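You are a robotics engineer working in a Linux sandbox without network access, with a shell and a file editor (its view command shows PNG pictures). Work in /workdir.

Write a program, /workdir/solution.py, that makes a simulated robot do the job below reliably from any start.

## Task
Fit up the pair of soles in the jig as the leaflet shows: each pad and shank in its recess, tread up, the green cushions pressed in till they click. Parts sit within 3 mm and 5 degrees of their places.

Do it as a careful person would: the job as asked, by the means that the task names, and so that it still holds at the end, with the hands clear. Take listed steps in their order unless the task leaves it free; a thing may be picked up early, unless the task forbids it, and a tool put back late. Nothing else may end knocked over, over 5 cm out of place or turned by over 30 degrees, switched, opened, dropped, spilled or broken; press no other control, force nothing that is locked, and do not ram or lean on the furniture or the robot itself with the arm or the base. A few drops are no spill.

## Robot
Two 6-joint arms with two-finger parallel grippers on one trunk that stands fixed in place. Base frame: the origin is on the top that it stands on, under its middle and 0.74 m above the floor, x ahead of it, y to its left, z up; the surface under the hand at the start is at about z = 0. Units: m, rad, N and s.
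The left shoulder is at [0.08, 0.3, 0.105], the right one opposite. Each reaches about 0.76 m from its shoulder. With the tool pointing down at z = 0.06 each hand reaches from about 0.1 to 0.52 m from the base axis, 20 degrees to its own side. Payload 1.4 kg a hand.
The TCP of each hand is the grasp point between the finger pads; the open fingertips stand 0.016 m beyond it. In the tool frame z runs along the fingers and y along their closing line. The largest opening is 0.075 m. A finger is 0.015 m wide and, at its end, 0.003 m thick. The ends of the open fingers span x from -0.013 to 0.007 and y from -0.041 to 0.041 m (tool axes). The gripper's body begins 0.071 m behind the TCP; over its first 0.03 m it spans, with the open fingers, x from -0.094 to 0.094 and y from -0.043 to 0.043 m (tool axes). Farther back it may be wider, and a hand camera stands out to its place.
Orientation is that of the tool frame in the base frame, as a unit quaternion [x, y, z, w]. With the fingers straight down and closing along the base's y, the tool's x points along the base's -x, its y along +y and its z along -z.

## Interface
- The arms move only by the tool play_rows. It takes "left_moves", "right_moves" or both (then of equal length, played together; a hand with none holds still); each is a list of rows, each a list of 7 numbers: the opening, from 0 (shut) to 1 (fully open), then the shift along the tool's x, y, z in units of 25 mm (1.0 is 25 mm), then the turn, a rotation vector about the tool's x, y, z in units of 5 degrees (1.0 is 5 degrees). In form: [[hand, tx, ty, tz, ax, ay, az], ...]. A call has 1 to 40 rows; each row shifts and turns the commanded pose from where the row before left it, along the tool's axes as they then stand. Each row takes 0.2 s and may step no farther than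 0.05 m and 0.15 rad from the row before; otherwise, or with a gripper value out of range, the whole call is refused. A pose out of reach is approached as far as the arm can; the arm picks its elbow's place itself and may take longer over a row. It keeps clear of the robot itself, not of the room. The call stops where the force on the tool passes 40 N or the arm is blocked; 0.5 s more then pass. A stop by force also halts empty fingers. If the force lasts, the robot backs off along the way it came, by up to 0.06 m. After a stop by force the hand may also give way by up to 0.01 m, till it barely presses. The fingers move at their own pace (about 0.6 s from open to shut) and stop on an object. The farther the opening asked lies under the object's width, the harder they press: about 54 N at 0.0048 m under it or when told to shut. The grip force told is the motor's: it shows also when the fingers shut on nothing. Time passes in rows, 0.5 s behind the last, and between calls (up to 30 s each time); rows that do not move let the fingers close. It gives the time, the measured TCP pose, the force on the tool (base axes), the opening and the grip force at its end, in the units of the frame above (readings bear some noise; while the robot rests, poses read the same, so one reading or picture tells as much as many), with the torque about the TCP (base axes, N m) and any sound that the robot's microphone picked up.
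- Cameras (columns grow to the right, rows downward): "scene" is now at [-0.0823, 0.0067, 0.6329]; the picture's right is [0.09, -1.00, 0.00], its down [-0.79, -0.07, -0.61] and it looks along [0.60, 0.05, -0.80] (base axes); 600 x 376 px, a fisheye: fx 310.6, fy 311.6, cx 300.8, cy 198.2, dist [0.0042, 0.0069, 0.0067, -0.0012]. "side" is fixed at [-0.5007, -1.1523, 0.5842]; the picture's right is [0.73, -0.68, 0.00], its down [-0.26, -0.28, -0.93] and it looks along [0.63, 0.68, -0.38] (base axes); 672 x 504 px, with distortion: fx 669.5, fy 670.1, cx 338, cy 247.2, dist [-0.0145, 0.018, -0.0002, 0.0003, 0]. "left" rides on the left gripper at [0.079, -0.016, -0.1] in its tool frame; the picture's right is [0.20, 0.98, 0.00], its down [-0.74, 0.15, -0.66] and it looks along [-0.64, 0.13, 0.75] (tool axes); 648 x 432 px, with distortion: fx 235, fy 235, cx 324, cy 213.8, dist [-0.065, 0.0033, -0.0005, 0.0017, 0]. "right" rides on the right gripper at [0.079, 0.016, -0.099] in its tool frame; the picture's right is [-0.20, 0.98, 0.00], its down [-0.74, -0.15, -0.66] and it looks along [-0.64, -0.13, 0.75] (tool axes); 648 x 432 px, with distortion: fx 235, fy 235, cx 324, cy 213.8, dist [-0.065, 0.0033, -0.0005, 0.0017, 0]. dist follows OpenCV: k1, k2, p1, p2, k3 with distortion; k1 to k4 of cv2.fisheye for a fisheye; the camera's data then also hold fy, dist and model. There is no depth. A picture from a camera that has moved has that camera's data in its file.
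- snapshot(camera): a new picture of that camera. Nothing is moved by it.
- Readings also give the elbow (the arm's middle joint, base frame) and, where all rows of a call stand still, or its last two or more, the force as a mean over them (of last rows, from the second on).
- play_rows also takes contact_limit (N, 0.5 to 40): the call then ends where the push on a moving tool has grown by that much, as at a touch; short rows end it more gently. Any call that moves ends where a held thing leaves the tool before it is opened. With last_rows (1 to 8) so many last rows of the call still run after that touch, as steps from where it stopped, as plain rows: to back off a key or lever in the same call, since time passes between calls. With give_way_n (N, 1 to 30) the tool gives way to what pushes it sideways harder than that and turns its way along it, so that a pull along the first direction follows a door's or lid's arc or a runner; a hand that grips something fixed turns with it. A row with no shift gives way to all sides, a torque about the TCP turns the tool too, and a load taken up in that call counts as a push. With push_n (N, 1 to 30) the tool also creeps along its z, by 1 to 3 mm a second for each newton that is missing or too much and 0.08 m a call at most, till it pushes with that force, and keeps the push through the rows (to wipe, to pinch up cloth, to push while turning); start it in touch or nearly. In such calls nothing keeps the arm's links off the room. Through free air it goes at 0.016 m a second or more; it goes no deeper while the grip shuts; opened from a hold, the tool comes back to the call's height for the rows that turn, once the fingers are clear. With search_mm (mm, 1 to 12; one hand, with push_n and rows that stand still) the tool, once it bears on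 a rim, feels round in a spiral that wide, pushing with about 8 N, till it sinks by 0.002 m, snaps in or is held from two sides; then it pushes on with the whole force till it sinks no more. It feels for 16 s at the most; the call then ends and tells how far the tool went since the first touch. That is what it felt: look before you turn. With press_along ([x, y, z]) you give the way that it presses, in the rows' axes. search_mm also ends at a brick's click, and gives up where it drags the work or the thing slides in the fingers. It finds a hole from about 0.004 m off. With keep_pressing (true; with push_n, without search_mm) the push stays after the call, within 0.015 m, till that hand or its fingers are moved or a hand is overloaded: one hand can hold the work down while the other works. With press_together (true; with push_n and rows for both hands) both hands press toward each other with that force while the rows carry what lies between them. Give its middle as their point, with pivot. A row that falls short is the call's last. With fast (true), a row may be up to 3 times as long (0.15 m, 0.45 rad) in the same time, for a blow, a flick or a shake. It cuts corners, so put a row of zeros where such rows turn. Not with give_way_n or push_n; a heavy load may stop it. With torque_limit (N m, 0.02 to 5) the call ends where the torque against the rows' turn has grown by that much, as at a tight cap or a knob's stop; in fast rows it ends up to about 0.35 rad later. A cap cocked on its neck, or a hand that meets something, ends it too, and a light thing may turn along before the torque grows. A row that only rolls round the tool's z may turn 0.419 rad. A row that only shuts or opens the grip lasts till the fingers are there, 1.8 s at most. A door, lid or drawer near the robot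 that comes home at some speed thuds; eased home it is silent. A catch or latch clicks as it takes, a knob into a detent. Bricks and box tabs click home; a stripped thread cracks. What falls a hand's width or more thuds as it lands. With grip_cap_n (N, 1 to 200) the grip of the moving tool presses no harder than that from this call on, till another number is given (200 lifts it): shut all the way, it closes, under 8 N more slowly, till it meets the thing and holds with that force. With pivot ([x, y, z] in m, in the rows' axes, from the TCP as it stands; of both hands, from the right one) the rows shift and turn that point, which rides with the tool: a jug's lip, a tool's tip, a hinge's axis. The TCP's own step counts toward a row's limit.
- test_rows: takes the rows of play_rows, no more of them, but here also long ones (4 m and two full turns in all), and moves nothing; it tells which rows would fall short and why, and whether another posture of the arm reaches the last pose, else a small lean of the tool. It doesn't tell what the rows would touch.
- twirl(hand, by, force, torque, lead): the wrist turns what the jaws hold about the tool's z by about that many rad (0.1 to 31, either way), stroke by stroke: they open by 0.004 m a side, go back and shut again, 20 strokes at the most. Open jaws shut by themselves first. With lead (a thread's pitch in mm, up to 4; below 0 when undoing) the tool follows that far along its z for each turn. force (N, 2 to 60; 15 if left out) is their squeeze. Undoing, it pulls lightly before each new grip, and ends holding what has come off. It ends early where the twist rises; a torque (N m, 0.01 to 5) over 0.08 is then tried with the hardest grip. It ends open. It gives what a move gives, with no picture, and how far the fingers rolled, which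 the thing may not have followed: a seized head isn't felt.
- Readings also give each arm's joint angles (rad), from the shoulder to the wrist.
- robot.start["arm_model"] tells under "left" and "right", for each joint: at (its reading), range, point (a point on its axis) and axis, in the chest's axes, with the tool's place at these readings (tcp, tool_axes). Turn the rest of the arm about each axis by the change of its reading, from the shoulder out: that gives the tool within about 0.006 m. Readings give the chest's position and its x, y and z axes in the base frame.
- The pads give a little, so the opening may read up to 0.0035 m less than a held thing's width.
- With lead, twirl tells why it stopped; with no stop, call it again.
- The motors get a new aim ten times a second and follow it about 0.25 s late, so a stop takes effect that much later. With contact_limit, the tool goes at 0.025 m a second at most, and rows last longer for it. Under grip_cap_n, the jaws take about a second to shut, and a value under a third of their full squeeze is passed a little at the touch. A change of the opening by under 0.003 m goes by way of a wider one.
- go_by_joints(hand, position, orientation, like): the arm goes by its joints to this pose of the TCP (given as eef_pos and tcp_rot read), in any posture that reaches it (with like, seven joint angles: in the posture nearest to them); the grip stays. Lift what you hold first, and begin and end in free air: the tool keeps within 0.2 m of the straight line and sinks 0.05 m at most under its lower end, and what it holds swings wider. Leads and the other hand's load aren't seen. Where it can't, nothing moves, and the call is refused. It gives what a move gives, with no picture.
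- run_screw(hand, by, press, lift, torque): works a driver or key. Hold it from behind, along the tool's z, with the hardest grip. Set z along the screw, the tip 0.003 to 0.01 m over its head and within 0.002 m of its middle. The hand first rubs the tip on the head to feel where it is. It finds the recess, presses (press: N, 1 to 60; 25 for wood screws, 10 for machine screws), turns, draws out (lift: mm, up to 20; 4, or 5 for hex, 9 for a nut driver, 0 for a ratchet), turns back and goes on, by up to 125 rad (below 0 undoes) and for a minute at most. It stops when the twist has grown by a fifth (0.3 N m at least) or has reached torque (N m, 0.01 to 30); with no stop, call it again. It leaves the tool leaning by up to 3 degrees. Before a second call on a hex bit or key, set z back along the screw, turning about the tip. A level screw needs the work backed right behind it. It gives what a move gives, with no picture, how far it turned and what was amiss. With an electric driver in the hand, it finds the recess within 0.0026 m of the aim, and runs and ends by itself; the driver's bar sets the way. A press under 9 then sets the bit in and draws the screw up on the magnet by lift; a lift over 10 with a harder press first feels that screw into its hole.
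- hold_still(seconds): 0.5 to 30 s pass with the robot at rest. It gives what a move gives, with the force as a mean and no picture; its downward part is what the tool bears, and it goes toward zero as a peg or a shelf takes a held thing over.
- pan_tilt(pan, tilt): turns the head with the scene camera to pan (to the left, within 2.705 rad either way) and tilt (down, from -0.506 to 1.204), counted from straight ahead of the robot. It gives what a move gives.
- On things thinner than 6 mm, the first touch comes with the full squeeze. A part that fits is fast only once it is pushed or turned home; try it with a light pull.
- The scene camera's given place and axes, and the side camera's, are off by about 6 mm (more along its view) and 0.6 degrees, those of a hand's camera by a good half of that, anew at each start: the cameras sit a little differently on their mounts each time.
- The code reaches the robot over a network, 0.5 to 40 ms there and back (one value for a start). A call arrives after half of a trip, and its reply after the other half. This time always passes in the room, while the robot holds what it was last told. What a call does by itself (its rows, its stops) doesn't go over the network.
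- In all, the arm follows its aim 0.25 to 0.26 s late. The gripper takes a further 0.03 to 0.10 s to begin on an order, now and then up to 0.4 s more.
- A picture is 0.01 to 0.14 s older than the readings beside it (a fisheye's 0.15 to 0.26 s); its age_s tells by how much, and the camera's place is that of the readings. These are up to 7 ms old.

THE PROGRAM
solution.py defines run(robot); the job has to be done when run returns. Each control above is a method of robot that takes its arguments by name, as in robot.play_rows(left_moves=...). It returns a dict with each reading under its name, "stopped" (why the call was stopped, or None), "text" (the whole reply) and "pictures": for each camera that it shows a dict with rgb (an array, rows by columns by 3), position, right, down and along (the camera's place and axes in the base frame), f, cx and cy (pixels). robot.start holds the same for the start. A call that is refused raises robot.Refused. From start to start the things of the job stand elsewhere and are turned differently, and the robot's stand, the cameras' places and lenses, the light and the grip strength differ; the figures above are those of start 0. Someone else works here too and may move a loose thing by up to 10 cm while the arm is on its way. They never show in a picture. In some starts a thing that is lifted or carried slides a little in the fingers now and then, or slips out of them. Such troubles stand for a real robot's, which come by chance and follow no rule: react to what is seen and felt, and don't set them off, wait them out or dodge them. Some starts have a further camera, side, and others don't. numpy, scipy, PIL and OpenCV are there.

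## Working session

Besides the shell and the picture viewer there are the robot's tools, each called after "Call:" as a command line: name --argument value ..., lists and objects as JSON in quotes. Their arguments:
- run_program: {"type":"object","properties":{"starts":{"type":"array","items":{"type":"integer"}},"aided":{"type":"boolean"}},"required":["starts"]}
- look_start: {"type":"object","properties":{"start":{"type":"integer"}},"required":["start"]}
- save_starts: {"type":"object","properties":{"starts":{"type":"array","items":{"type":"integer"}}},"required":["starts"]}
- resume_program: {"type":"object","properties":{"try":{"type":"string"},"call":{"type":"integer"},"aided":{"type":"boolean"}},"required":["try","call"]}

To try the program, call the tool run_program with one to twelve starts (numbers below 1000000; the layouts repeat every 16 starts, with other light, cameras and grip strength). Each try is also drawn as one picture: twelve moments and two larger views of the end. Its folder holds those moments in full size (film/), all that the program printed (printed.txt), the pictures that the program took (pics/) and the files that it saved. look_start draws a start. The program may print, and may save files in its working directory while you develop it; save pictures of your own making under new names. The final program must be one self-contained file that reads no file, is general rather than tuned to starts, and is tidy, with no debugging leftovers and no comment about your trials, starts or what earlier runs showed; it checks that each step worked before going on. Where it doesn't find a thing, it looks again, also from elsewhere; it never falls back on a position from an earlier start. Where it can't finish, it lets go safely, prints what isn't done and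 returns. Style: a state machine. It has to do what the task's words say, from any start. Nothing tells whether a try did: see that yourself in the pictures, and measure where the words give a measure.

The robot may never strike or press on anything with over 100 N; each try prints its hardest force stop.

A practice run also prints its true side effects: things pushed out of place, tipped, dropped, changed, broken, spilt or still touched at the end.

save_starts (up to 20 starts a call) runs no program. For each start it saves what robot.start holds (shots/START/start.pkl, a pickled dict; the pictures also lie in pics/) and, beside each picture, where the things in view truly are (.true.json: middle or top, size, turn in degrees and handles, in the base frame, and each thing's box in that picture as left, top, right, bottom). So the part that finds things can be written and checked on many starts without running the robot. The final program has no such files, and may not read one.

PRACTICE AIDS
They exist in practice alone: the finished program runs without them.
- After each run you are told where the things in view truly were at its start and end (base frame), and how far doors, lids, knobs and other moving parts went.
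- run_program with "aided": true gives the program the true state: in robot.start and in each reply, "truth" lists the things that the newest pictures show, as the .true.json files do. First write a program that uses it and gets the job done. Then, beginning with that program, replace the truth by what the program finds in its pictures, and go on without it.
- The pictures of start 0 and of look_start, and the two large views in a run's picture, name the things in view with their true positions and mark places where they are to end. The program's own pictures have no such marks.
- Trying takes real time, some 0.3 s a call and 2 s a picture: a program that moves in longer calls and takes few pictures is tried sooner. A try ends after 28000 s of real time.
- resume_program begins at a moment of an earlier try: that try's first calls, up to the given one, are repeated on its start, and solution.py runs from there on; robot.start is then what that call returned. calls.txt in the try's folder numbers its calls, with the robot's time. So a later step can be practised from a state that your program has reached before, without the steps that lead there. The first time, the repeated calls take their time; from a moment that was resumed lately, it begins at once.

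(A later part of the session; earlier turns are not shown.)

```bash
cd /workdir && cat src/p5_job.py
```

```text
# ----------------------------------------------------------------------------------------------------- the job

TABLE = Grid((0.01, -0.95), (0.76, 0.85), 0.003)
NEARLY_ON_PLANE = (0.005, 0.005, 0.001, 0.002, 0.002, 0.02)
SOLE_TOP = POCKET_FLOOR + MIDSOLE_HEIGHT
STAGES = (("midsole",), ("shank",), ("cushion",), ("heel pad", "inner pad", "outer pad", "toe pad"))
# Offsets in mm by which open fingers rock a midsole until it drops into its pocket.
ROCKING = [(0, 0), (3.5, 0), (0, 0), (-3.5, 0), (0, 0), (0, 5), (0, 10), (3, 9), (-3, 9), (0, 5), (0, 0), (0, -5),
           (0, -10), (3, -9), (-3, -9), (0, -5), (0, 0), (3.5, 0), (0, 0), (-3.5, 0), (0, 0)]
MOST_SETBACKS, MOST_SURVEYS, MOST_STEPS = 40, 12, 550


class Job:
    """The state machine. Each state is a method that returns the name of the next one."""

    def __init__(self, robot):
        self.robot, self.room = robot, Room()
        self.arms = {hand: Arm(robot, hand, self.room) for hand in SIDE}
        self.arm = self.arms["left"]
        self.calibrated, self.head_seat = False, None
        self.loose, self.seated, self.inspected = [], {}, False
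        self.thing = self.grasp = self.target = self.held = None
        self.setbacks = self.surveys = self.vain_surveys = 0

    def run(self, state="locate"):
        for _ in range(MOST_STEPS):
            if state == "finish":
                break
            checkpoint(self, state)  #DEV
            try:
                state = getattr(self, state)()
            except (Setback, ValueError, self.robot.Refused) as trouble:
                print(f"{state}: {trouble}")
                log("SETBACK", state, trouble)  #DEV
                self.setbacks += 1
                self.arm.shun(1.2)
                if self.thing is not None:
                    self.thing.setbacks += 1
                state = "recover" if self.setbacks < MOST_SETBACKS else "finish"
        self.finish()

    # What is known.

    def open_seats(self, kinds):
        return [SHAPES[kind, mirror] for kind in kinds for mirror in (1, -1) if (kind, mirror) not in self.seated]

    def wanted(self):
        """The kinds that are still lacking in the first stage that is not yet done."""
        return next(([seat.kind for seat in self.open_seats(stage)] for stage in STAGES if self.open_seats(stage)), [])

    def candidates(self):
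        """The loose things of a wanted kind or else, since black and grey look alike from afar, those that may be."""
        kinds, at_hand = self.wanted(), [thing for thing in self.loose if not thing.missing]
        dark = any(COLOUR.get(kind) in DARK for kind in kinds)
        return ([thing for thing in at_hand if thing.kind in kinds]
                or [thing for thing in at_hand if dark and thing.shape is None and COLOUR[thing.kind] in DARK])

    def place_of(self, shape):
        base = self.room.jig if shape.kind == "midsole" else self.place_of(SHAPES["midsole", shape.mirror])
        return base @ shape.seat

    def everything(self):
        return self.loose + list(self.seated.values())

    def relief(self):
        """The relief of all things but the one in work."""
        return Relief(self.room, self.arms, [thing for thing in self.everything() if thing is not self.thing])

    def lose(self, thing):
        """Notes that a thing was not found where it was thought to lie."""
        thing.missing, thing.misses = True, thing.misses + 1
        if thing.kind == "midsole" and thing in self.loose:
            self.loose.remove(thing)

    def lying_at(self, xy, yaw):
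        """The pose of a part that lies on whatever stands there."""
        soles = [thing for thing in self.seated.values() if thing.kind == "midsole"]
        relief = Relief(self.room, self.arms, soles)
        return flat(*xy, max(0.0, relief.heights[relief.cells(xy)] - 0.002), yaw)

    def holding(self):
        return self.held is not None and self.arm.width > self.grasp.width - 0.012

    # Looking.

    def use(self, arm):
        """Makes an arm the working one, with the other out of its way."""
        for other in self.arms.values():
            if other is not arm and other.q[0] * SIDE[other.hand] < REST_YAW - 0.1:
                other.rest()
        self.arm = arm

    def head_view(self, pan):
        self.robot.pan_tilt(pan=float(pan), tilt=0.98)
        self.robot.hold_still(seconds=0.5)
        view = View(self.robot.snapshot(camera="scene")["pictures"]["scene"])
        if self.head_seat is not None:
            view.place = view.place @ self.head_seat
        keep(None, view)  #DEV
        return view

    def hide_arms(self, view):
        cube = 0.035 * np.array(list(itertools.product((-1, 1), repeat=3)))
        for arm in self.arms.values():
            foot = apply(arm.foot(), BASE[arm.hand]) * [1, 1, 0]
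            joints = np.vstack([foot + 0.035 * UP, apply(arm.foot(), np.array(links(arm.hand, arm.q)[:4]))])
            for a, b in zip(joints, joints[1:]):
                view.hide(np.vstack([a + cube, b + cube]), 2)
            view.hide(arm.points(arm.tool), 4)
            view.hide(foot + at_height(box(BASE_PLATE_HALF), 0.01), 1)

    def hand_view(self, point, distance, skip=0):
        """A hand camera's view of a point, from the best place after so many others."""
        options = viewpoints(self.arms, point, distance)
        if not options:
            raise Setback("no hand camera can get a view of the place")
        arm, q = options[skip % len(options)]
        self.use(arm)
        arm.opening = 1.0
        arm.travel(q)
        return arm.look()

    def take_stock(self, view, grid):
        """Strikes out the things that a view shows to be gone, and lists those that are new in it."""
        self.room.hide_leaflet(view)
        table, (low, high) = view.likeness(["table"]), grid.xy[[0, -1], [0, -1]]
        for thing in [t for t in self.loose if np.all((low < t.xy) & (t.xy < high))]:
            uv = view.project(at_height(0.6 * thing.xy + 0.4 * thing.footprint(), thing.top[2] - 0.003))
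            if view.shows(uv).all() and np.mean(sample(table, uv) > 0) > 0.8:
                log("   gone", thing.kind, thing.xy)  #DEV
                self.loose.remove(thing)
        soles = [thing.xy for thing in self.everything() if thing.kind == "midsole"]
        for score, shape, T in spot_midsoles(view) if len(soles) < 2 else []:
            if score > 0.3 and len(soles) < 2 and all(norm(T[:2, 3] - xy) > 0.06 for xy in soles):
                log("   midsole", round(score, 2), T[:2, 3])  #DEV
                soles.append(T[:2, 3])
                self.loose.append(Thing("midsole", T, shape))
        relief = Relief(self.room, self.arms, [thing for thing in self.loose if thing.kind == "midsole"])
        for kind, xy in spot_parts(view, grid):
            known = [t for t in self.loose if t.kind != "midsole" and norm(xy - t.xy) < (0.045 if t.missing else 0.025)]
            for thing in known:
                if thing.missing:
                    thing.kind, thing.pose, thing.shape, thing.missing = kind, flat(*xy), None, False
            within_reach = min(norm(xy - base[:2]) for base in BASE.values()) < 0.77
            if not known and within_reach and relief.space(np.array([[*xy, 0]])) > 0.008:
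                log("   new", kind, xy)  #DEV
                self.loose.append(Thing(kind, flat(*xy)))

    def search_jig(self, view):
        """Lists the lacking parts that a view shows lying on the jig, by their colours."""
        for thing in self.everything():
            if thing.kind != "midsole" and not thing.missing:
                view.hide(apply(thing.pose, (thing.shape or SHAPES[thing.kind, 1]).hull()), 4)
        grid = Grid(self.room.jig[:2, 3] - 0.16, self.room.jig[:2, 3] + 0.16, 0.002)
        relief = Relief(self.room, self.arms, [thing for thing in self.seated.values() if thing.kind == "midsole"])
        ground = cv2.erode(relief.heights, np.ones((5, 5)))[relief.cells(grid.xy)]
        for kind in set(self.wanted()) & set(PARTS):
            coloured = view.from_above(view.likeness(own_colours(kind)), grid.at(SOLE_TOP + 0.005)) > 0
            for patch in patches(coloured & (ground > (JIG_TOP + 0.005 if COLOUR[kind] in DARK else 0.0)), grid):
                log("   on the jig", kind, grid.xy[patch > 0].mean(0))  #DEV
                self.loose.append(Thing(kind, self.lying_at(grid.xy[patch > 0].mean(0), 0.0)))

    def refit(self, view, thing, reaches):
        if thing.kind == "midsole":
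            return fit_midsole(view, thing.shape.mirror, thing.pose, (12,) + reaches, IN_SPACE)
        field = view.part_field(thing.kind, not thing.on_table and self.held is None)
        return fit_part(view, thing.shape, thing.pose, reaches, ON_PLANE, field)

    def matches(self, view, thing):
        """Shapes and fits of what looks like a thing in a view, the likeliest first."""
        if thing.shape is not None:
            yield thing.shape, self.refit(view, thing, (8, 6, 4, 2, 2))
        others = [t.xy for t in self.loose if t is not thing and (t.kind == "midsole") == (thing.kind == "midsole")]

        def unclaimed(xy, radius):
            return all(norm(xy - other) > min(radius, norm(xy - thing.xy)) for other in others)

        if thing.kind == "midsole":
            self.room.hide_leaflet(view)
            for other in self.seated.values():
                view.hide(apply(other.pose, other.shape.hull()), 2)
            for z in (0.0, JIG_TOP):
                for score, shape, T in spot_midsoles(view, z):
                    if score > 0.3 and unclaimed(T[:2, 3], 0.06):
                        yield shape, fit_midsole(view, shape.mirror, T, (12, 8, 6, 4, 2, 2), IN_SPACE)
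            return
        if not thing.on_table:
            yield identify_part(view, thing.kind, thing.xy, thing.pose[2, 3])
        spots = [xy for kind, xy in spot_parts(view, Grid(thing.xy - 0.16, thing.xy + 0.16, 0.0015))
                 if lookalikes(kind) == lookalikes(thing.kind) and unclaimed(xy, 0.025)]
        for xy in sorted(spots, key=lambda xy: norm(xy - thing.xy))[:3]:
            yield identify_part(view, thing.kind, xy)

    def recognise(self, view, thing):
        """Finds a thing near where it is thought to lie, and notes its shape and pose; tells whether it was there."""
        for shape, fit in self.matches(view, thing):
            log("   match", shape.name, round(fit.support, 2), round(fit.seen, 2), fit.pose[:3, 3], np.degrees(heading(fit.pose)).round(1), (gap(thing.pose, fit.pose) * 1e3).round(1))  #DEV
            unmoved = shape is thing.shape and np.all(np.abs(gap(thing.pose, fit.pose)) < [0.006] * 3 + [0.1] * 3)
            solid = shape.kind == "midsole" or fit.pose[2, 3] < 0.006 or fills(view, shape, fit.pose)
            if solid and fit.support > max(0.35, 0.65 - 0.1 * unmoved - 0.12 * thing.misses) and fit.seen > 0.4:
                if thing.shape is None or shape.kind != thing.kind or shape.kind in HANDED:
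                    thing.kind, thing.shape = shape.kind, shape
                thing.pose, thing.support = fit.pose, fit.support
                return True
        return False

    def sight_place(self, view, shape, T, near):
        """Where a view shows an item's place to be, leaving out the item itself at pose T; None if it doesn't show."""
        view.hide(apply(T, shape.hull()), 4)
        for other in self.seated.values():
            if other.kind != "midsole" or shape.kind == "midsole":
                view.hide(apply(other.pose, other.shape.hull()), 3)
        base = near @ inv(shape.seat)
        if shape.kind == "midsole":
            fit = Fit(view, view.rgb[..., 0], base, pocket_edges(), (6, 4, 2, 2), NEARLY_ON_PLANE, 4)
        else:
            empty = [kind for kind in PARTS if (kind, shape.mirror) not in self.seated]
            fit = fit_midsole(view, shape.mirror, base, (7, 4, 2, 2), NEARLY_ON_PLANE, empty)
        log("   place", round(fit.support, 2), round(fit.seen, 2), (gap(near, fit.pose @ shape.seat) * 1e3).round(1))  #DEV
        return fit.pose @ shape.seat if fit.support > 0.55 and fit.seen > 0.12 else None

    def sits(self, view, thing):
        """Tells whether a view shows an item lying in its place."""
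        shape, hidden = thing.shape, view.hidden.copy()
        place = self.sight_place(view, shape, thing.pose, thing.pose)
        view.hidden = hidden
        if shape.kind == "midsole":
            fit = self.refit(view, thing, (8, 5, 3, 2, 2))
            miss = np.abs(gap(thing.pose if place is None else place, fit.pose))
            log("   sits", round(fit.support, 2), round(fit.seen, 2), (miss * 1e3).round(1))  #DEV
            return fit.support > 0.6 and bool(np.all(miss < [0.004, 0.004, 0.003, 0.015, 0.035, 0.03]))
        stray, seen = (np.inf, 0.0) if place is None else misfit(view, shape, place)
        log("   sits", shape.name, round(stray * 1e3, 1), round(seen, 2), tru(thing.kind, thing.xy))  #DEV
        return stray < 0.003 and seen > 0.6

    def confirm(self, thing, view):
        """Checks a placed item in a view and, if in doubt, in two more; lists it as loose if it is not in place."""
        more = (self.hand_view(thing.top, look_distance(thing), k) for k in (0, 1))
        if any(self.sits(each, thing) for each in itertools.chain([view], more)):
            return True
        print(f"the {thing.shape.name} does not sit in its place")
        del self.seated[thing.kind, thing.shape.mirror]
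        thing.pose = raised(thing.pose, 0.002)
        self.loose.append(thing)
        return False

    # Handling.

    def come_above(self, tool, height, onward=None):
        """Brings the tool to hover over a pose where it is to work, and from which it may have to go onward."""
        arm = self.arm
        above = arm.reach(hover(tool, height))
        arm.travel(arm.lifted(above, TRAVEL_HEIGHT))
        arm.rehearse(tool, tool if onward is None else onward)
        arm.follow(arm.leg(arm.q, above, 0.0))

    def carry_to_target(self):
        self.come_above(raised(self.target, 0.02) @ inv(self.held), 0.0, self.target @ inv(self.held))
        if not self.holding():
            raise Setback(f"the {self.thing.kind} is no longer in the fingers")

    def shut_on(self, tolerance):
        """Brings the open fingers to rest around the item and shuts them; tells by how much they miss their height."""
        thing, grasp, arm = self.thing, self.grasp, self.arm
        tool = thing.pose @ grasp.tool
        for _ in range(2):
            arm.settle(tool, across=0.0025, height=0.8 * tolerance, turn=0.02, tries=3)
            arm.play([arm.resting(0.4)])
            log("   rest", ((arm.tool - tool)[:3, 3] * 1e3).round(1))  #DEV
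            if abs(arm.tool[2, 3] - tool[2, 3]) < tolerance:
                break
        arm.grip(0.0)
        log("   width %.1f of %.1f" % (arm.width * 1e3, grasp.width * 1e3), (gap(tool, arm.tool) * 1e3).round(1))  #DEV
        if abs(arm.width - grasp.width + 0.0015) > (0.008 if grasp.rough else 0.005):
< truncated lines 275-370 >
...f score > 0.3 and self.room.leaflet is not None:
                return "calibrate"
        raise Setback("the jig and its leaflet were not seen")

    def calibrate(self):
        """Learns both arms' errors on the jig, and then the head camera's."""
        seen_at, calibration = self.room.jig, Calibration(self.arms, self.room)
        for arm in self.arms.values():
            self.use(arm)
            if not calibration.calibrate(arm):
                raise Setback(f"the {arm.hand} hand's camera did not find the jig")
            arm.park()
        view = self.head_view(0.0)
        freedom = (0.01, 0.01, 0.006, 0.003, 0.003, 0.03)
        fit = Fit(view, view.rgb[..., 0], seen_at, pocket_edges(), (4, 3, 2, 2), freedom, 4)
        self.head_seat = inv(view.place) @ self.room.jig @ inv(fit.pose) @ view.place
        log("head", fit.support, (gap(np.eye(4), self.head_seat) * 1e3).round(1))  #DEV
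        view.place = view.place @ self.head_seat
        leaflet = spot_leaflet(view, self.room.jig)
        self.room.leaflet = self.room.jig @ inv(fit.pose) @ self.room.leaflet if leaflet is None else leaflet
        self.calibrated = True
        return "choose"

    def choose(self):
        """Takes up the nearest item of the first stage that is not yet done."""
        if not self.calibrated:
            return "locate"
        for thing in self.seated.values():
            if thing.kind == "cushion" and not thing.clicked and thing.presses < 3:
                self.thing = thing
                return "press"
        self.thing, things = None, self.candidates()
        if not self.wanted():
            return "finish" if self.inspected else "inspect"
        if not things:
            return "survey" if self.surveys < MOST_SURVEYS and self.vain_surveys < 6 else "finish"
        self.thing = min(things, key=lambda t: norm(t.xy - self.arm.tool[:2, 3]) + 2 * t.on_table + t.setbacks // 2)
        return "find"

    def survey(self):
        """Looks for loose things with the head camera and, where that was in vain, with the hand cameras."""
        self.surveys, self.vain_surveys = self.surveys + 1, self.vain_surveys + 1
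        if self.vain_surveys % 2:
            for arm in self.arms.values():
                if arm.q[0] * SIDE[arm.hand] < 2.1:
                    arm.park()
            for pan in (0.0, 0.55, -0.55):
                view = self.head_view(pan)
                self.hide_arms(view)
                self.take_stock(view, TABLE)
            return "choose"
        middle, skip = self.room.jig[:3, 3], self.vain_surveys // 2 - 1
        self.search_jig(self.hand_view(middle + SOLE_TOP * UP, 0.27, skip))
        for x, y in itertools.product((0.13, 0.36, 0.58), (-0.5, -0.24, 0.24, 0.5)):
            if self.candidates():
                break
            point = np.array([x, middle[1] + y, 0])
            self.take_stock(self.hand_view(point, 0.27, skip), Grid(point[:2] - 0.2, point[:2] + 0.2, 0.002))
        return "choose"

    def find(self):
        """Takes a close look at the chosen item and at what lies around it."""
        thing = self.thing
        for attempt, farther in enumerate((1, 1.4, 1)):
            view = self.hand_view(thing.top, farther * look_distance(thing), attempt + thing.misses)
            found = self.recognise(view, thing)
            if found:
                break
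        self.take_stock(view, Grid(thing.xy - 0.13, thing.xy + 0.13, 0.002))
        if not found:
            self.lose(thing)
            return "choose"
        for other in [t for t in self.loose if t.shape is None and norm(t.xy - thing.xy) < 0.1]:
            if not other.misses:
                self.recognise(view, other)
            if norm(other.xy - thing.xy) < (0.032 if other.shape is None else 0.015):
                self.loose.remove(other)
        return "plan" if thing.kind in self.wanted() and thing in self.loose else "choose"

    def plan(self):
        """Settles which sole the item is for, how to grip it and where to take it."""
        thing = self.thing
        if thing.kind not in HANDED:
            seats = self.open_seats([thing.kind])
            thing.shape = min(seats, key=lambda shape: norm(self.place_of(shape)[:2, 3] - thing.xy))
        if (thing.kind, thing.shape.mirror) in self.seated:
            thing.shape = None
            self.lose(thing)
            raise Setback(f"the place of this {thing.kind} is taken")
        place, plan = self.place_of(thing.shape), (None, None)
        for turn in np.radians([0, 45, -45, 90]) if thing.kind == "cushion" else [None]:
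            if turn is not None:
                thing.pose = flat(*thing.pose[:3, 3], heading(place) + turn)
            plan = plan_move(self.arms, thing, place, self.relief())
            if plan[0] is not None:
                break
        self.grasp, self.target = plan
        log("plan", thing.shape.name, self.grasp and (self.grasp.arm.hand, np.degrees(self.grasp.tilt).round(), self.target is place, self.target[:2, 3]))  #DEV
        return "fetch" if self.grasp is None else "pick"

    def has_moved(self):
        """Looks at the item from just above it, and tells whether it is no longer where the plan needs it."""
        thing, expected, shape, support = self.thing, self.thing.pose, self.thing.shape, self.thing.support
        found = self.recognise(self.arm.look(), thing) and thing.shape is shape
        poorer_view = thing.support < support - 0.12 and norm(gap(expected, thing.pose)[3:]) < 0.35
        if thing.kind == "cushion" or poorer_view and thing.kind != "midsole":
            thing.pose = flat(*thing.pose[:3, 3], heading(expected))
        moved = gap(expected, thing.pose)
        if found and norm(moved[:3]) < 0.012 and norm(moved[3:]) < 0.12:
            return False
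        self.arm.shun(1)
        return True

    def fetch(self):
        """Pushes an item that cannot be gripped where it lies, with the shut fingertips behind it."""
        thing = self.thing
        arm, tool, shift = plan_push(self.arms, thing, self.relief())
        log("push", arm.hand, shift, arm.solve(tool), tru(thing.kind, thing.xy))  #DEV
        self.use(arm)
        arm.opening, planned = 0.0, thing.xy
        self.come_above(tool, 0.035, flat(*shift) @ tool)
        if self.has_moved():
            return "find"
        tool = flat(*(thing.xy - planned), -0.001 * min(thing.pushes, 4)) @ tool
        thing.pushes += 1
        arm.follow(arm.line(hover(tool, 0.015)) + [arm.reach(hover(tool, d)) for d in (0.01, 0.006, 0.003, 0)])
        arm.settle(tool, across=0.004, height=0.0015, turn=0.05, tries=2)
        log("   down", ((arm.tool - tool)[:3, 3] * 1e3).round(1), tru(thing.kind, thing.xy))  #DEV
        tool = flat(*shift) @ tool
        arm.glide(tool, 0.005)
        log("   pushed", ((arm.tool - tool)[:3, 3] * 1e3).round(1), tru(thing.kind, thing.xy))  #DEV
        thing.pose = flat(*shift) @ thing.pose
        arm.withdraw(0.035)
        return "find"

    def pick(self):
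        """Grips the item, lifts it and sees how it sits in the fingers."""
        thing, grasp, arm = self.thing, self.grasp, self.grasp.arm
        self.use(arm)
        arm.opening = grasp.opening / FULL_OPENING
        self.come_above(thing.pose @ grasp.tool, 0.035)
        if self.has_moved():
            return "find"
        tool, to_place = thing.pose @ grasp.tool, self.target[2, 3] > 0.005
        tolerance = 0.0013 if to_place and thing.kind != "midsole" else 0.0022
        arm.follow(arm.line(hover(tool, 0.015)) + [arm.reach(hover(tool, d)) for d in (0.008, 0.003, 0.001)])
        if self.shut_on(tolerance) > 1.6 * tolerance:
            arm.grip(grasp.opening)
            self.shut_on(tolerance)
        self.held = inv(arm.tool) @ thing.pose
        arm.load, thing.moves = apply(self.held, thing.shape.hull()), thing.moves + 1
        arm.withdraw(0.03)
        if not self.see_held() and to_place and thing.moves < 4:
            raise Setback(f"the {thing.kind} does not sit in the fingers as it should")
        return "place" if to_place else "set_down"

    def see_held(self):
        """Notes how the item sits in the fingers; tells whether that could be seen."""
        arm, thing, view = self.arm, self.thing, self.arm.look()
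        expected, fits = arm.tool @ self.held, []
        for slide, turn in itertools.product((0, 0.007, -0.007, 0.014, -0.014), (0, 0.2, -0.2)):
            thing.pose = flat(*(slide * arm.tool[:2, 0])) @ expected @ flat(0, 0, 0, turn)
            fit = self.refit(view, thing, (7, 5, 3, 2, 2))
            moved = gap(expected, fit.pose)
            fits.append((fit.support - 8 * norm(moved[:3]) - 0.2 * norm(moved[3:]), fit))
            if fit.support > 0.75:
                break
        fit = max(fits, key=lambda pair: pair[0])[1]
        log("   held", round(fit.support, 2), round(fit.seen, 2), len(fits), (gap(expected, fit.pose) * 1e3).round(1), tru(thing.kind, thing.xy), expected[2, 3])  #DEV
        thing.pose = fit.pose if fit.support > 0.45 else expected
        self.held = inv(arm.tool) @ thing.pose
        arm.load = apply(self.held, thing.shape.hull())
        return fit.support > 0.45

    def set_aside(self):
        """Chooses a free spot on the table for the held item."""
        arm, xy = self.arm, self.arm.tool[:2, 3]
        relief = self.relief()
        costs = ((awkwardness(arm, T @ inv(self.held), arm.width + 0.016, relief), T)
                 for T in relief.free_places(self.thing.shape, xy, xy))
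        options = list(itertools.islice((option for option in costs if np.isfinite(option[0])), 60))
        if not options:
            raise Setback(f"there is no room to put the {self.thing.kind} down")
        self.target = min(options, key=lambda option: option[0])[1]
        return "set_down"

    def set_down(self):
        """Puts the held item on the table, to be gripped anew."""
        arm, thing = self.arm, self.thing
        self.carry_to_target()
        arm.glide(raised(self.target, -0.002) @ inv(self.held), 0.008)
        T = arm.tool @ self.held
        log("   down at", T[:3, 3])  #DEV
        if T[2, 3] > 0.0055:
            self.loose.append(Thing("toe pad", flat(*T[:2, 3]), missing=True))
            raise Setback(f"something lies where the {thing.kind} was to be put down")
        thing.pose = flat(*T[:2, 3], 0, heading(T))
        self.let_go(0.016)
        return "find"

    def place(self):
        """Puts the held item into its pocket or recess."""
        arm, thing, shape = self.arm, self.thing, self.thing.shape
        self.carry_to_target()
        clicks = arm.clicks
        try:
            self.rock_in() if shape.kind == "midsole" else self.fit_in()
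        except Setback:
            if arm.clicks == clicks:
                raise
        thing.clicked, thing.presses = shape.kind == "cushion" and arm.clicks > clicks, 0
        self.loose.remove(thing)
        thing.pose, self.seated[shape.kind, shape.mirror] = self.place_of(shape), thing
        self.vain_surveys, self.inspected = 0, False
        self.let_go(0.009)
        return "check" if shape.kind == "midsole" or thing.clicked else "press"

    def check(self):
        """Sees whether the item just put in lies in its place."""
        if not self.thing.clicked:
            self.confirm(self.thing, self.arm.look())
        return "choose"

    def press(self):
        """Presses a part down with the shut fingertips; a cushion harder and harder, until it clicks."""
        thing = self.thing
        thing.presses += 1
        arm = min(self.arms.values(), key=lambda arm: norm(thing.xy - BASE[arm.hand][:2]) - 0.1 * (arm is self.arm))
        self.use(arm)
        arm.opening = 0.0
        tool = min((fingertips_on(arm, thing.top, tilt) for tilt in (0.19, 0.35, 0.5)),
                   key=lambda T: awkwardness(arm, T, 0.0) + 4 * T[2, 2])
        self.come_above(tool, 0.035)
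        place = self.sight_place(arm.look(), thing.shape, thing.pose, thing.pose)
        if place is not None:
            tool = flat(*(place[:3, 3] - thing.pose[:3, 3])) @ tool
        arm.follow(arm.line(hover(tool, 0.012)) + [arm.reach(hover(tool, d)) for d in (0.008, 0.005, 0.004)])
        arm.settle(hover(tool, 0.004), across=0.002, height=0.002, turn=0.05, tries=2)
        clicks = arm.clicks
        for force in (5, 10, 16, 23, 30) if thing.kind == "cushion" else (6, 12):
            arm.follow([arm.pushing(tool, -(force - less) * UP) for less in (4, 2, 0, 0)])
            log("   press", force, arm.reply[arm.hand + "_ft_force"], (gap(tool, arm.tool) * 1e3).round(1), tru(thing.kind, thing.xy))  #DEV
            thing.clicked = thing.kind == "cushion" and arm.clicks > clicks
            if thing.clicked:
                break
        arm.follow([arm.pushing(tool, -force * k * UP) for k in (0.7, 0.4, 0.15, 0)]
                   + [arm.reach(hover(tool, d)) for d in (0.005, 0.015, 0.03)])
        arm.grip(FULL_OPENING)
        return "check"

    def inspect(self):
        """Goes over all parts once more, since later work may have upset them."""
        view = None
        for thing in sorted(self.seated.values(), key=lambda t: (t.shape.mirror, t.xy[0])):
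            if thing.kind not in ("midsole", "cushion") and (view is None or not self.sits(view, thing)):
                view = self.hand_view(thing.top + [0.03, 0, 0], 0.22)
                if not self.confirm(thing, view):
                    return "choose"
        self.inspected = True
        return "choose"

    def recover(self):
        """Gets the hand clear after a setback, and keeps track of what it held."""
        arm = self.arm
        if self.held is not None and not self.holding():
            T = arm.tool @ self.held
            self.thing.pose = self.lying_at(T[:2, 3], heading(T))
            arm.load, self.held = np.zeros((0, 3)), None
        arm.rise()
        if self.held is None and self.thing is not None and self.thing.setbacks > 1:
            arm.rest()
        return "set_aside" if self.held is not None else "choose"

    def finish(self):
        """Puts down what is still held, takes the hands clear and tells what is not done."""
        steps = [self.set_aside, self.set_down] if self.holding() else []
        for action in steps + [self.arm.rest] + [arm.rest for arm in self.arms.values() if arm is not self.arm]:
            try:
                action()
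            except (Setback, ValueError, self.robot.Refused) as trouble:
                print(f"finish: {trouble}")
        undone = [f"{shape.name} not in place" for shape in self.open_seats(KINDS)]
        undone += [f"{thing.shape.name} not clicked in" for thing in self.seated.values()
                   if thing.kind == "cushion" and not thing.clicked]
        print("not done: " + ", ".join(undone) if undone else "both soles are fitted up")
        log("END", undone)  #DEV


def look_distance(thing):
    return 0.27 if thing.kind == "midsole" else 0.19


def run(robot):
    Job(robot).run()
```

```bash
cd /workdir && sed -n 272,372p src/p5_job.py
```

```text
        arm.grip(0.0)
        log("   width %.1f of %.1f" % (arm.width * 1e3, grasp.width * 1e3), (gap(tool, arm.tool) * 1e3).round(1))  #DEV
        if abs(arm.width - grasp.width + 0.0015) > (0.008 if grasp.rough else 0.005):
            arm.grip(grasp.opening)
            raise Setback(f"the fingers missed the {thing.kind}")
        thing.pose = flat(*(gap(tool, arm.tool)[1] * tool[:2, 1])) @ thing.pose
        return abs(arm.tool[2, 3] - tool[2, 3])

    def let_go(self, extra):
        """Takes the strain off the arm, so that the opened fingers stay clear of the item, and draws them away."""
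        arm = self.arm
        arm.play([arm.resting(0.4)])
        arm.load, self.held, arm.opening = np.zeros((0, 3)), None, min(1.0, (arm.width + extra) / FULL_OPENING)
        arm.play([arm.aim])
        arm.withdraw(0.03)

    def rock_in(self):
        """Lowers the held midsole onto its pocket, loosens the grip and rocks it until it drops in."""
        arm = self.arm

        def at(height, x=0.0, y=0.0):
            return arm.reach(self.target @ flat(x, y, height) @ inv(self.held))

        self.see_held()
        self.aim_again()
        arm.follow([at(JIG_TOP - POCKET_FLOOR + above) for above in (0.008, 0.004, 0.001, -0.002)])
        arm.grip(arm.width + 0.003)
        arm.follow([at(0.003, x / 1000, y / 1000) for x, y in ROCKING for _ in range(2)])

    def lead_in(self, lead):
        """Dips the held part's corner into its recess, pushes that against the wall and lays the part down."""
        arm, shape = self.arm, self.thing.shape
        ahead, corner = self.target[:3, :3] @ rz(lead)[:, 0], shape.corner(lead)

        def tool(tilt, forward, height, twist=0.0):
            return self.target @ shape.leaning(lead, tilt * LEAN, forward, height, twist) @ inv(self.held)

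        def pushing(T, push, press):
            return arm.pushing(T, push * ahead - press * UP)

        arm.follow([arm.reach(tool(tilt, -BACK_OFF, 0.017)) for tilt in (0.25, 0.5, 0.75, 0.9, 1, 1)]
                   + [arm.reach(tool(1, -BACK_OFF, height)) for height in (0.015, 0.013, 0.011, 0.009)])
        poised = tool(1, -BACK_OFF, 0.009)
        if norm((apply(arm.tool @ self.held, corner) - apply(poised @ self.held, corner))[:2]) > 0.002:
            arm.settle(poised, across=0.0015, height=0.0025, turn=0.015, tries=3)
        arm.follow([arm.reach(tool(1, -BACK_OFF, height)) for height in (0.007, 0.005, 0.003, 0.001, 0)]
                   + [pushing(tool(1, -BACK_OFF, 0), 0, press) for press in (0.7, 1.5)])
        landing = 1.5 * RECESS_DEPTH / np.ptp(shape.outline.points @ rz(lead)[:2, 0]) / LEAN
        arm.follow([pushing(tool(1, k * 0.0005 - (1 - k) * BACK_OFF, 0), 2.5 * k, 1.5) for k in (0.25, 0.5, 0.75, 1, 1)]
                   + [pushing(tool(tilt, 0.0005, 0), 2.5, 2) for tilt in np.linspace(1, landing, 7)])
        arm.follow([pushing(tool(landing * (1 - k), 0.0005, 0, WIGGLE * np.sin(6 * np.pi * k)), 2.2, 3)
                    for k in np.linspace(0, 1, 25)[1:]] + 2 * [pushing(tool(0, 0, 0), 0, 3)])

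    def fit_in(self):
        """Leads the held part into its recess, and tries again from another side where it does not sink in."""
        arm, shape, clicks = self.arm, self.thing.shape, self.arm.clicks
        leads = [lead for _, lead in rank_leads(arm, shape, self.held, arm.width, self.target)]
        for lead in (3 * leads[:2])[:3]:
            if self.aim_again() is None:
                raise Setback(f"the recess of the {shape.name} was not seen")
            self.lead_in(lead)
            log("LEAD", round(np.degrees(lead)))  #DEV
            if self.has_sunk() or arm.clicks > clicks:
                return
            arm.follow([arm.pushing(self.target @ inv(self.held), -force * UP) for force in (5, 8, 11, 11, 7, 3)])
            if self.has_sunk() or arm.clicks > clicks:
                return
            arm.glide(raised(self.target, 0.018) @ inv(self.held), 0.005)
        raise Setback(f"the {shape.name} did not go into its recess")

    def has_sunk(self):
        """Tells whether the held part is down in its recess."""
        miss = self.aim_again()
        log("TRIAL", self.thing.shape.name, None if miss is None else (miss * 1e3).round(1), tru(self.thing.kind, self.target[:2, 3]))  #DEV
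        if not self.holding():
            raise Setback(f"the {self.thing.kind} is no longer in the fingers")
        return miss is not None and miss[2] < 0.0021 and norm(miss[:2]) < (0.0045 if miss[2] < 0.001 else 0.0025)

    def aim_again(self):
        """Looks at the held item's place and corrects the target; gives the item's offset from it, or None."""
        T = self.arm.tool @ self.held
        place = self.sight_place(self.arm.look(), self.thing.shape, T, self.target)
        if place is None:
            return None
        self.target = place
        return gap(place, T)

    # The states.

    def locate(self):
        """Finds the jig and the leaflet with the head camera."""
        for arm in self.arms.values():
            arm.rest()
        for pan in (0.0, -0.3, 0.3):
            view = self.head_view(pan)
            score, self.room.jig = spot_jig(view, Grid((0.1, -0.6), (0.64, 0.6), 0.006))
            self.room.leaflet = spot_leaflet(view, self.room.jig)
            log("jig", score, self.room.jig[:2, 3], self.room.leaflet is not None)  #DEV
            if score > 0.3 and self.room.leaflet is not None:
                return "calibrate"
        raise Setback("the jig and its leaflet were not seen")
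```

```bash
cd /workdir && cat src/p4_plan.py
```

```text
# ---------------------------------------------------------------------------------------------------- planning

GRIP_HEIGHT, PUSH_HEIGHT, LONGEST_PUSH, EASY, HARD = 0.0043, 0.003, 0.07, 1.8, 6.0
GRASP_TILTS = np.radians([0, -10, 10, -20, 20, -30, 30, -36, -42])


class Thing:
    """An item on the table or the jig. Its shape is None until a close look has told how it lies.

    It is missing, and counts only as an obstacle, from when a close look fails to make it out until it is seen again.
    """

    def __init__(self, kind, T, shape=None, missing=False):
        self.kind, self.pose, self.shape, self.missing = kind, T, shape, missing
        self.moves = self.pushes = self.presses = self.setbacks = self.misses = 0
        self.support, self.clicked = 0.0, False

    @property
    def xy(self):
        return self.pose[:2, 3]

    @property
    def top(self):
        return self.pose[:3, 3] + SHAPES[self.kind, 1].height * UP

    @property
    def on_table(self):
        return self.pose[2, 3] < 0.006

    def footprint(self):
        if self.shape is None:
            angles = np.arange(16) * np.pi / 8
            return self.xy + (SHAPES[self.kind, 1].radius + 0.005) * np.column_stack([np.cos(angles), np.sin(angles)])
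        return apply(self.pose, at_height(self.shape.outline.points, 0))[:, :2]


class Relief:
    """A map of how high things stand on the table."""

    def __init__(self, room, arms, things):
        self.room, self.low, self.spacing = room, np.array([-0.2, -1.1]), 0.002
        self.heights = np.zeros((550, 1100), np.float32)
        areas = [(apply(room.jig, at_height(box(JIG_HALF), 0))[:, :2], JIG_TOP)]
        areas += [(apply(arm.foot(), BASE[arm.hand])[:2] + box(BASE_PLATE_HALF), 0.02) for arm in arms.values()]
        areas += [(thing.footprint(), thing.top[2]) for thing in things]
        for points, height in sorted(areas, key=lambda area: area[1]):
            cv2.fillPoly(self.heights, [np.int32(16 * (points - self.low)[:, ::-1] / self.spacing)], height, shift=4)
        self.padded = cv2.dilate(self.heights, np.ones((3, 3)))
        self.distances = cv2.distanceTransform(np.uint8(self.heights == 0), cv2.DIST_L2, 5) * self.spacing

    def cells(self, X):
        index = np.int32((X[..., :2] - self.low) / self.spacing + 0.5)
        return np.clip(index[..., 0], 0, 549), np.clip(index[..., 1], 0, 1099)

    def headroom(self, X):
        return np.min(X[:, 2] - self.padded[self.cells(X)])

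    def space(self, X):
        """How far points are from anything else on the table and from its ends."""
        sideways = TABLE_HALF - np.abs(X[:, 1] - self.room.jig[1, 3])
        return min(self.distances[self.cells(X)].min(), self.room.clearance(X), sideways.min(), X[:, 0].min())

    def free_places(self, shape, start, goal):
        """Poses on the table with room around an item, the handiest on the way between two points first."""
        rim = at_height(np.vstack([shape.outline.points[::4], 0.5 * shape.outline.points[::8]]), 0)
        spots = Grid((0.14, -0.7), (0.53, 0.71), 0.02).at(0.0).reshape(-1, 3)
        detours = norm(spots[:, :2] - start) + norm(spots[:, :2] - goal) + np.abs(spots[:, 0] - 0.3)
        for spot in spots[np.argsort(detours)]:
            if self.space(spot[None]) > 0.04:
                for yaw in np.radians(np.arange(0, 360, 20)):
                    T = flat(*spot, yaw)
                    if self.space(apply(T, rim)) > 0.018:
                        yield T


def awkwardness(arm, tool, width, relief=None, least_height=0.016, least_clearance=0.015):
    """How awkward it is to come down to a tool pose; infinite where it cannot be done."""
    q = arm.solve(tool)
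    if q is None or arm.slack(q) < 0.04:
        return np.inf
    body = apply(tool, BODY)
    height = body[:, 2].min()
    if height < least_height or relief is not None and relief.headroom(body) < 0.006:
        return np.inf
    clearance = arm.clearance(q, width)
    if clearance < least_clearance or arm.solve(hover(tool, 0.035)) is None:
        return np.inf
    return (0.02 / arm.slack(q) + 0.1 * abs(q[5]) + max(0.0, 1.4 - q[2]) + max(0.0, 0.04 - clearance) / 0.02
            + max(0.0, 0.035 - height) / 0.03 + arm.aversion(tool))


class Grasp:
    """One way for an arm to hold an item: the tool's pose in the item's frame."""

    def __init__(self, arm, shape, grip, flip, tilt, spare):
        point, angle, self.width = grip
        self.arm, self.shape, self.tilt = arm, shape, tilt
        self.rough = all(grip is not other for other in shape.grips)
        R = rz(angle - np.pi / 2 + flip) @ ry(tilt) @ DOWN
        rim = FINGER_RIM @ R.T
        height = 0.0125 if shape.kind == "midsole" else GRIP_HEIGHT
        touching = rim[rim[:, 2] - rim[:, 2].min() < shape.height - height]
        middle = (touching.min(0) + touching.max(0)) / 2
        self.tool = pose(R, np.array([*point, height]) - [*middle[:2], rim[:, 2].min()])
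        self.opening = min(self.width + spare, FULL_OPENING)
        self.points = np.vstack([finger_points(self.opening - 0.004), finger_points(self.opening + 0.002)])

    def strain(self, T, relief=None):
        """How awkward the grasp is with the item at a pose; infinite where it cannot be done."""
        tool = T @ self.tool
        strain = awkwardness(self.arm, tool, self.opening, relief)
        if np.isfinite(strain) and relief is not None and relief.headroom(apply(tool, self.points)) < 0.0005:
            return np.inf
        return strain + 2 * abs(self.tilt) + self.rough

    def strain_in_place(self, place):
        strain = self.strain(place) + (abs(self.tilt) > 0.4) if abs(self.tilt) < 0.55 and not self.rough else np.inf
        if self.shape.kind == "midsole" or not np.isfinite(strain):
            return strain
        leads = rank_leads(self.arm, self.shape, inv(self.tool), self.width, place)
        return strain + (0.004 - leads[0][0]) / 0.002 if leads else np.inf


def grasps(arms, thing):
    spare = 0.02 if thing.on_table or thing.kind == "midsole" else 0.01
    return [Grasp(arm, thing.shape, grip, flip, tilt, spare) for tilt in GRASP_TILTS
            for grip in thing.shape.grips + thing.shape.rough_grips for arm in arms.values() for flip in (0, np.pi)]


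def rank_leads(arm, shape, held, width, place):
    """Well-spaced bearings along which a held part can go corner first into its recess, best first, with their merits.

    A bearing is the better, the more leeway its corner has, the deeper the fingertips let it dip, and the less
    leverage it has to turn the part in the fingers.
    """
    tool = inv(held)
    tips = apply(tool, finger_points(width))
    options, ranked = [], []
    for lead, leeway in shape.leeways.items():
        stages = [shape.leaning(lead, LEAN, forward, height) for forward, height in
                  ((-BACK_OFF, 0), (-BACK_OFF, 0.017), (0.004, 0))]
        shallow = max(0.0, RECESS_DEPTH - apply(stages[0], tips)[:, 2].min())
        merit = leeway - 1.5 * shallow - 0.06 * abs(apply(held, shape.corner(lead))[0])
        postures = (arm.solve(place @ T @ tool) for T in stages)
        possible = (q is not None and arm.slack(q) > 0.01 and arm.clearance(q, width) > 0.008 for q in postures)
        if merit > 0 and all(possible):
            options.append((merit, lead))
    for merit, lead in sorted(options, reverse=True):
        if all(abs(wrap(lead - other)) > 0.7 for _, other in ranked):
            ranked.append((merit, lead))
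    return ranked


def plan_move(arms, thing, place, relief):
    """A grasp and a pose to take a thing to: its place if one grasp will do, else a free spot on the way."""
    every = grasps(arms, thing)
    at_start = {g: g.strain(thing.pose, relief) for g in every}
    first = sorted((g for g in every if np.isfinite(at_start[g])), key=at_start.get)
    if not first:
        return None, None
    at_place = {g: g.strain_in_place(place) for g in every}
    second = sorted((g for g in every if np.isfinite(at_place[g])), key=at_place.get)
    if not second:
        raise Setback(f"neither arm can put the {thing.shape.name} in its place")
    good = [g for g in second if at_place[g] < at_place[second[0]] + 1 + thing.moves]
    direct = [g for g in good if g in first and g.arm.solve(thing.pose @ g.tool)[2] > 0.9]
    if direct and (thing.on_table or thing.kind == "midsole"):
        return min(direct, key=lambda g: at_start[g] + at_place[g]), place
    options = []
    for T in relief.free_places(thing.shape, thing.xy, place[:2, 3]):
        onward = min(g.strain(T, relief) + at_place[g] for g in good[:4])
        if np.isfinite(onward):
            grasp = min(first[:8], key=lambda g: g.strain(T, relief) + at_start[g])
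            cost = grasp.strain(T, relief) + at_start[grasp] + onward
            if np.isfinite(cost):
                options.append((cost, grasp, T))
        if len(options) == 80:
            break
    return min(options, key=lambda option: option[0])[1:] if options else (None, None)


def fingertips_on(arm, point, tilt, roll=0.0, swivel=0.0):
    """The tool's pose with the shut fingertips on a point, slanting away from the arm's base by a tilt."""
    x, y = point[:2] - BASE[arm.hand][:2]
    R = rz(np.arctan2(y, x) + swivel) @ ry(-tilt) @ DOWN @ rz(roll)
    return pose(R, point - TIP * R[:, 2])


def fingertips_behind(thing, R, ahead, margin):
    """The pose of a tool with shut fingers that is ready to push a thing in a direction."""
    X = finger_points(0.0, 12) @ R.T
    lift = thing.pose[2, 3] + PUSH_HEIGHT - X[:, 2].min()
    axes = np.column_stack([ahead, np.cross(UP, ahead)])[:2]
    low, rim = X[X[:, 2] + lift < thing.top[2], :2] @ axes, thing.footprint() @ axes
    across = rim[:, 1].mean() - low[:, 1].mean()
    offsets = rim[:, None] - low - [0, across]
    along = offsets[np.abs(offsets[..., 1]) < 0.003, 0].min() - margin
    return pose(R, [*axes @ [along, across], lift])


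def pushes(arms, thing, relief, bearable):
    """Ways to push a thing toward where it can be gripped with bearable strain, as (cost, arm, tool pose, shift)."""
    rim, tips = at_height(thing.footprint(), thing.pose[2, 3]), finger_points(0.0)
    every = [g for g in grasps(arms, thing) if 2 * abs(g.tilt) + g.rough < bearable - 0.6]

    def cost(arm, tool):
        strain = awkwardness(arm, tool, 0.0, relief, 0.011, 0.015 if bearable == EASY else 0.008)
        free = np.isfinite(strain) and relief.headroom(apply(tool, tips)) > 0.001
        return strain + np.arccos(-tool[2, 2]) if free else np.inf

    def way_to_go(ahead):
        """How far the thing must go in a direction to lie well within the room where it can be gripped."""
        within = False
        for distance in np.arange(0.02, 0.3, 0.02):
            near = distance < LONGEST_PUSH + 0.02
            if near and relief.space(rim + distance * ahead) <= 0:
                break
            T = flat(*(distance * ahead)) @ thing.pose
            in_front = T[0, 3] > (0.11 if bearable == EASY else 0.05)
            before, within = within, in_front and any(g.strain(T, relief if near else None) < bearable for g in every)
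            if before and within:
                return distance
        return None

    stances = [(arm, fingertips_on(arm, thing.top, tilt, roll, swivel)) for arm in arms.values()
               for tilt in (0.19, -0.2, -0.45, 0.45, 0.7, 0.8, 0.87, 0.93)
               for roll in (0, 0.8, -0.8, 1.57, -1.57, 1.8, -1.8)
               for swivel in ((0, 0.2, -0.2) if bearable == EASY else np.arange(-0.75, 0.8, 0.15))]
    stances = [(arm, tool[:3, :3]) for arm, tool in stances if arm.solve(tool) is not None]
    ways = [(way_to_go(ahead), ahead) for ahead in (rz(bearing)[:, 0] for bearing in np.radians(np.arange(0, 360, 15)))]
    options = []
    for distance, ahead in sorted((way for way in ways if way[0]), key=lambda way: way[0]):
        for (arm, R), margin in itertools.product(stances, (0.006, 0.001, -0.003)):
            tool, shift = fingertips_behind(thing, R, ahead, margin), (min(distance, LONGEST_PUSH) + margin) * ahead
            first = cost(arm, tool)
            if np.isfinite(first) and all(np.isfinite(cost(arm, flat(*(k * shift)) @ tool)) for k in (1, 0.67, 0.33)):
                options.append((first + 15 * distance - 150 * margin, arm, tool, shift))
        if len(options) > 60:
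            break
    return sorted(options, key=lambda option: option[0])


def plan_push(arms, thing, relief):
    """An arm, its tool's pose behind a thing, and a shift that brings the thing toward where it can be gripped."""
    options = pushes(arms, thing, relief, EASY) or pushes(arms, thing, relief, HARD)
    if not options:
        raise Setback(f"neither arm can get at the {thing.shape.name}")
    return options[(thing.setbacks + thing.pushes // 4) % len(options)][1:]


def viewpoints(arms, target, distance):
    """Arms and joint angles that give a hand camera a clear view of a point, best first, each from another side."""
    options, ranked = [], []
    tilts, rolls = (0, 0.25, 0.5, 0.7, -0.25, -0.5), (0, 0.8, -0.8, 1.6, -1.6)
    for arm, tilt, roll, aside, farther in itertools.product(arms.values(), tilts, rolls, (0, 0.5, -0.5),
                                                             (1, 1.25, 1.55)):
        R, ray = fingertips_on(arm, target, tilt, roll)[:3, :3], np.array([aside, -0.38, 1])
        T = pose(R, target - R @ apply(CAMERA_MOUNT[arm.hand], ray * distance * farther / norm(ray)))
        q = arm.solve(T)
        if q is not None and arm.clearance(q, FULL_OPENING) > 0.025 and arm.lowest(q) > max(0.055, target[2] + 0.025):
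            eye = arm.camera_on(T)[:3, 3] - target
            cost = 10 * norm(eye) + 2 * norm(eye[:2]) / eye[2] + 0.5 * abs(aside) + 0.3 * np.abs(q - arm.q).max()
            options.append((cost + 0.1 * abs(roll) + max(0.0, 1.3 - q[2]) + arm.aversion(T), eye, arm, q))
    for _, eye, arm, q in sorted(options, key=lambda option: option[0]):
        if all(norm(eye - other) > 0.4 * distance for other, _, _ in ranked):
            ranked.append((eye, arm, q))
    return [(arm, q) for _, arm, q in ranked]
```

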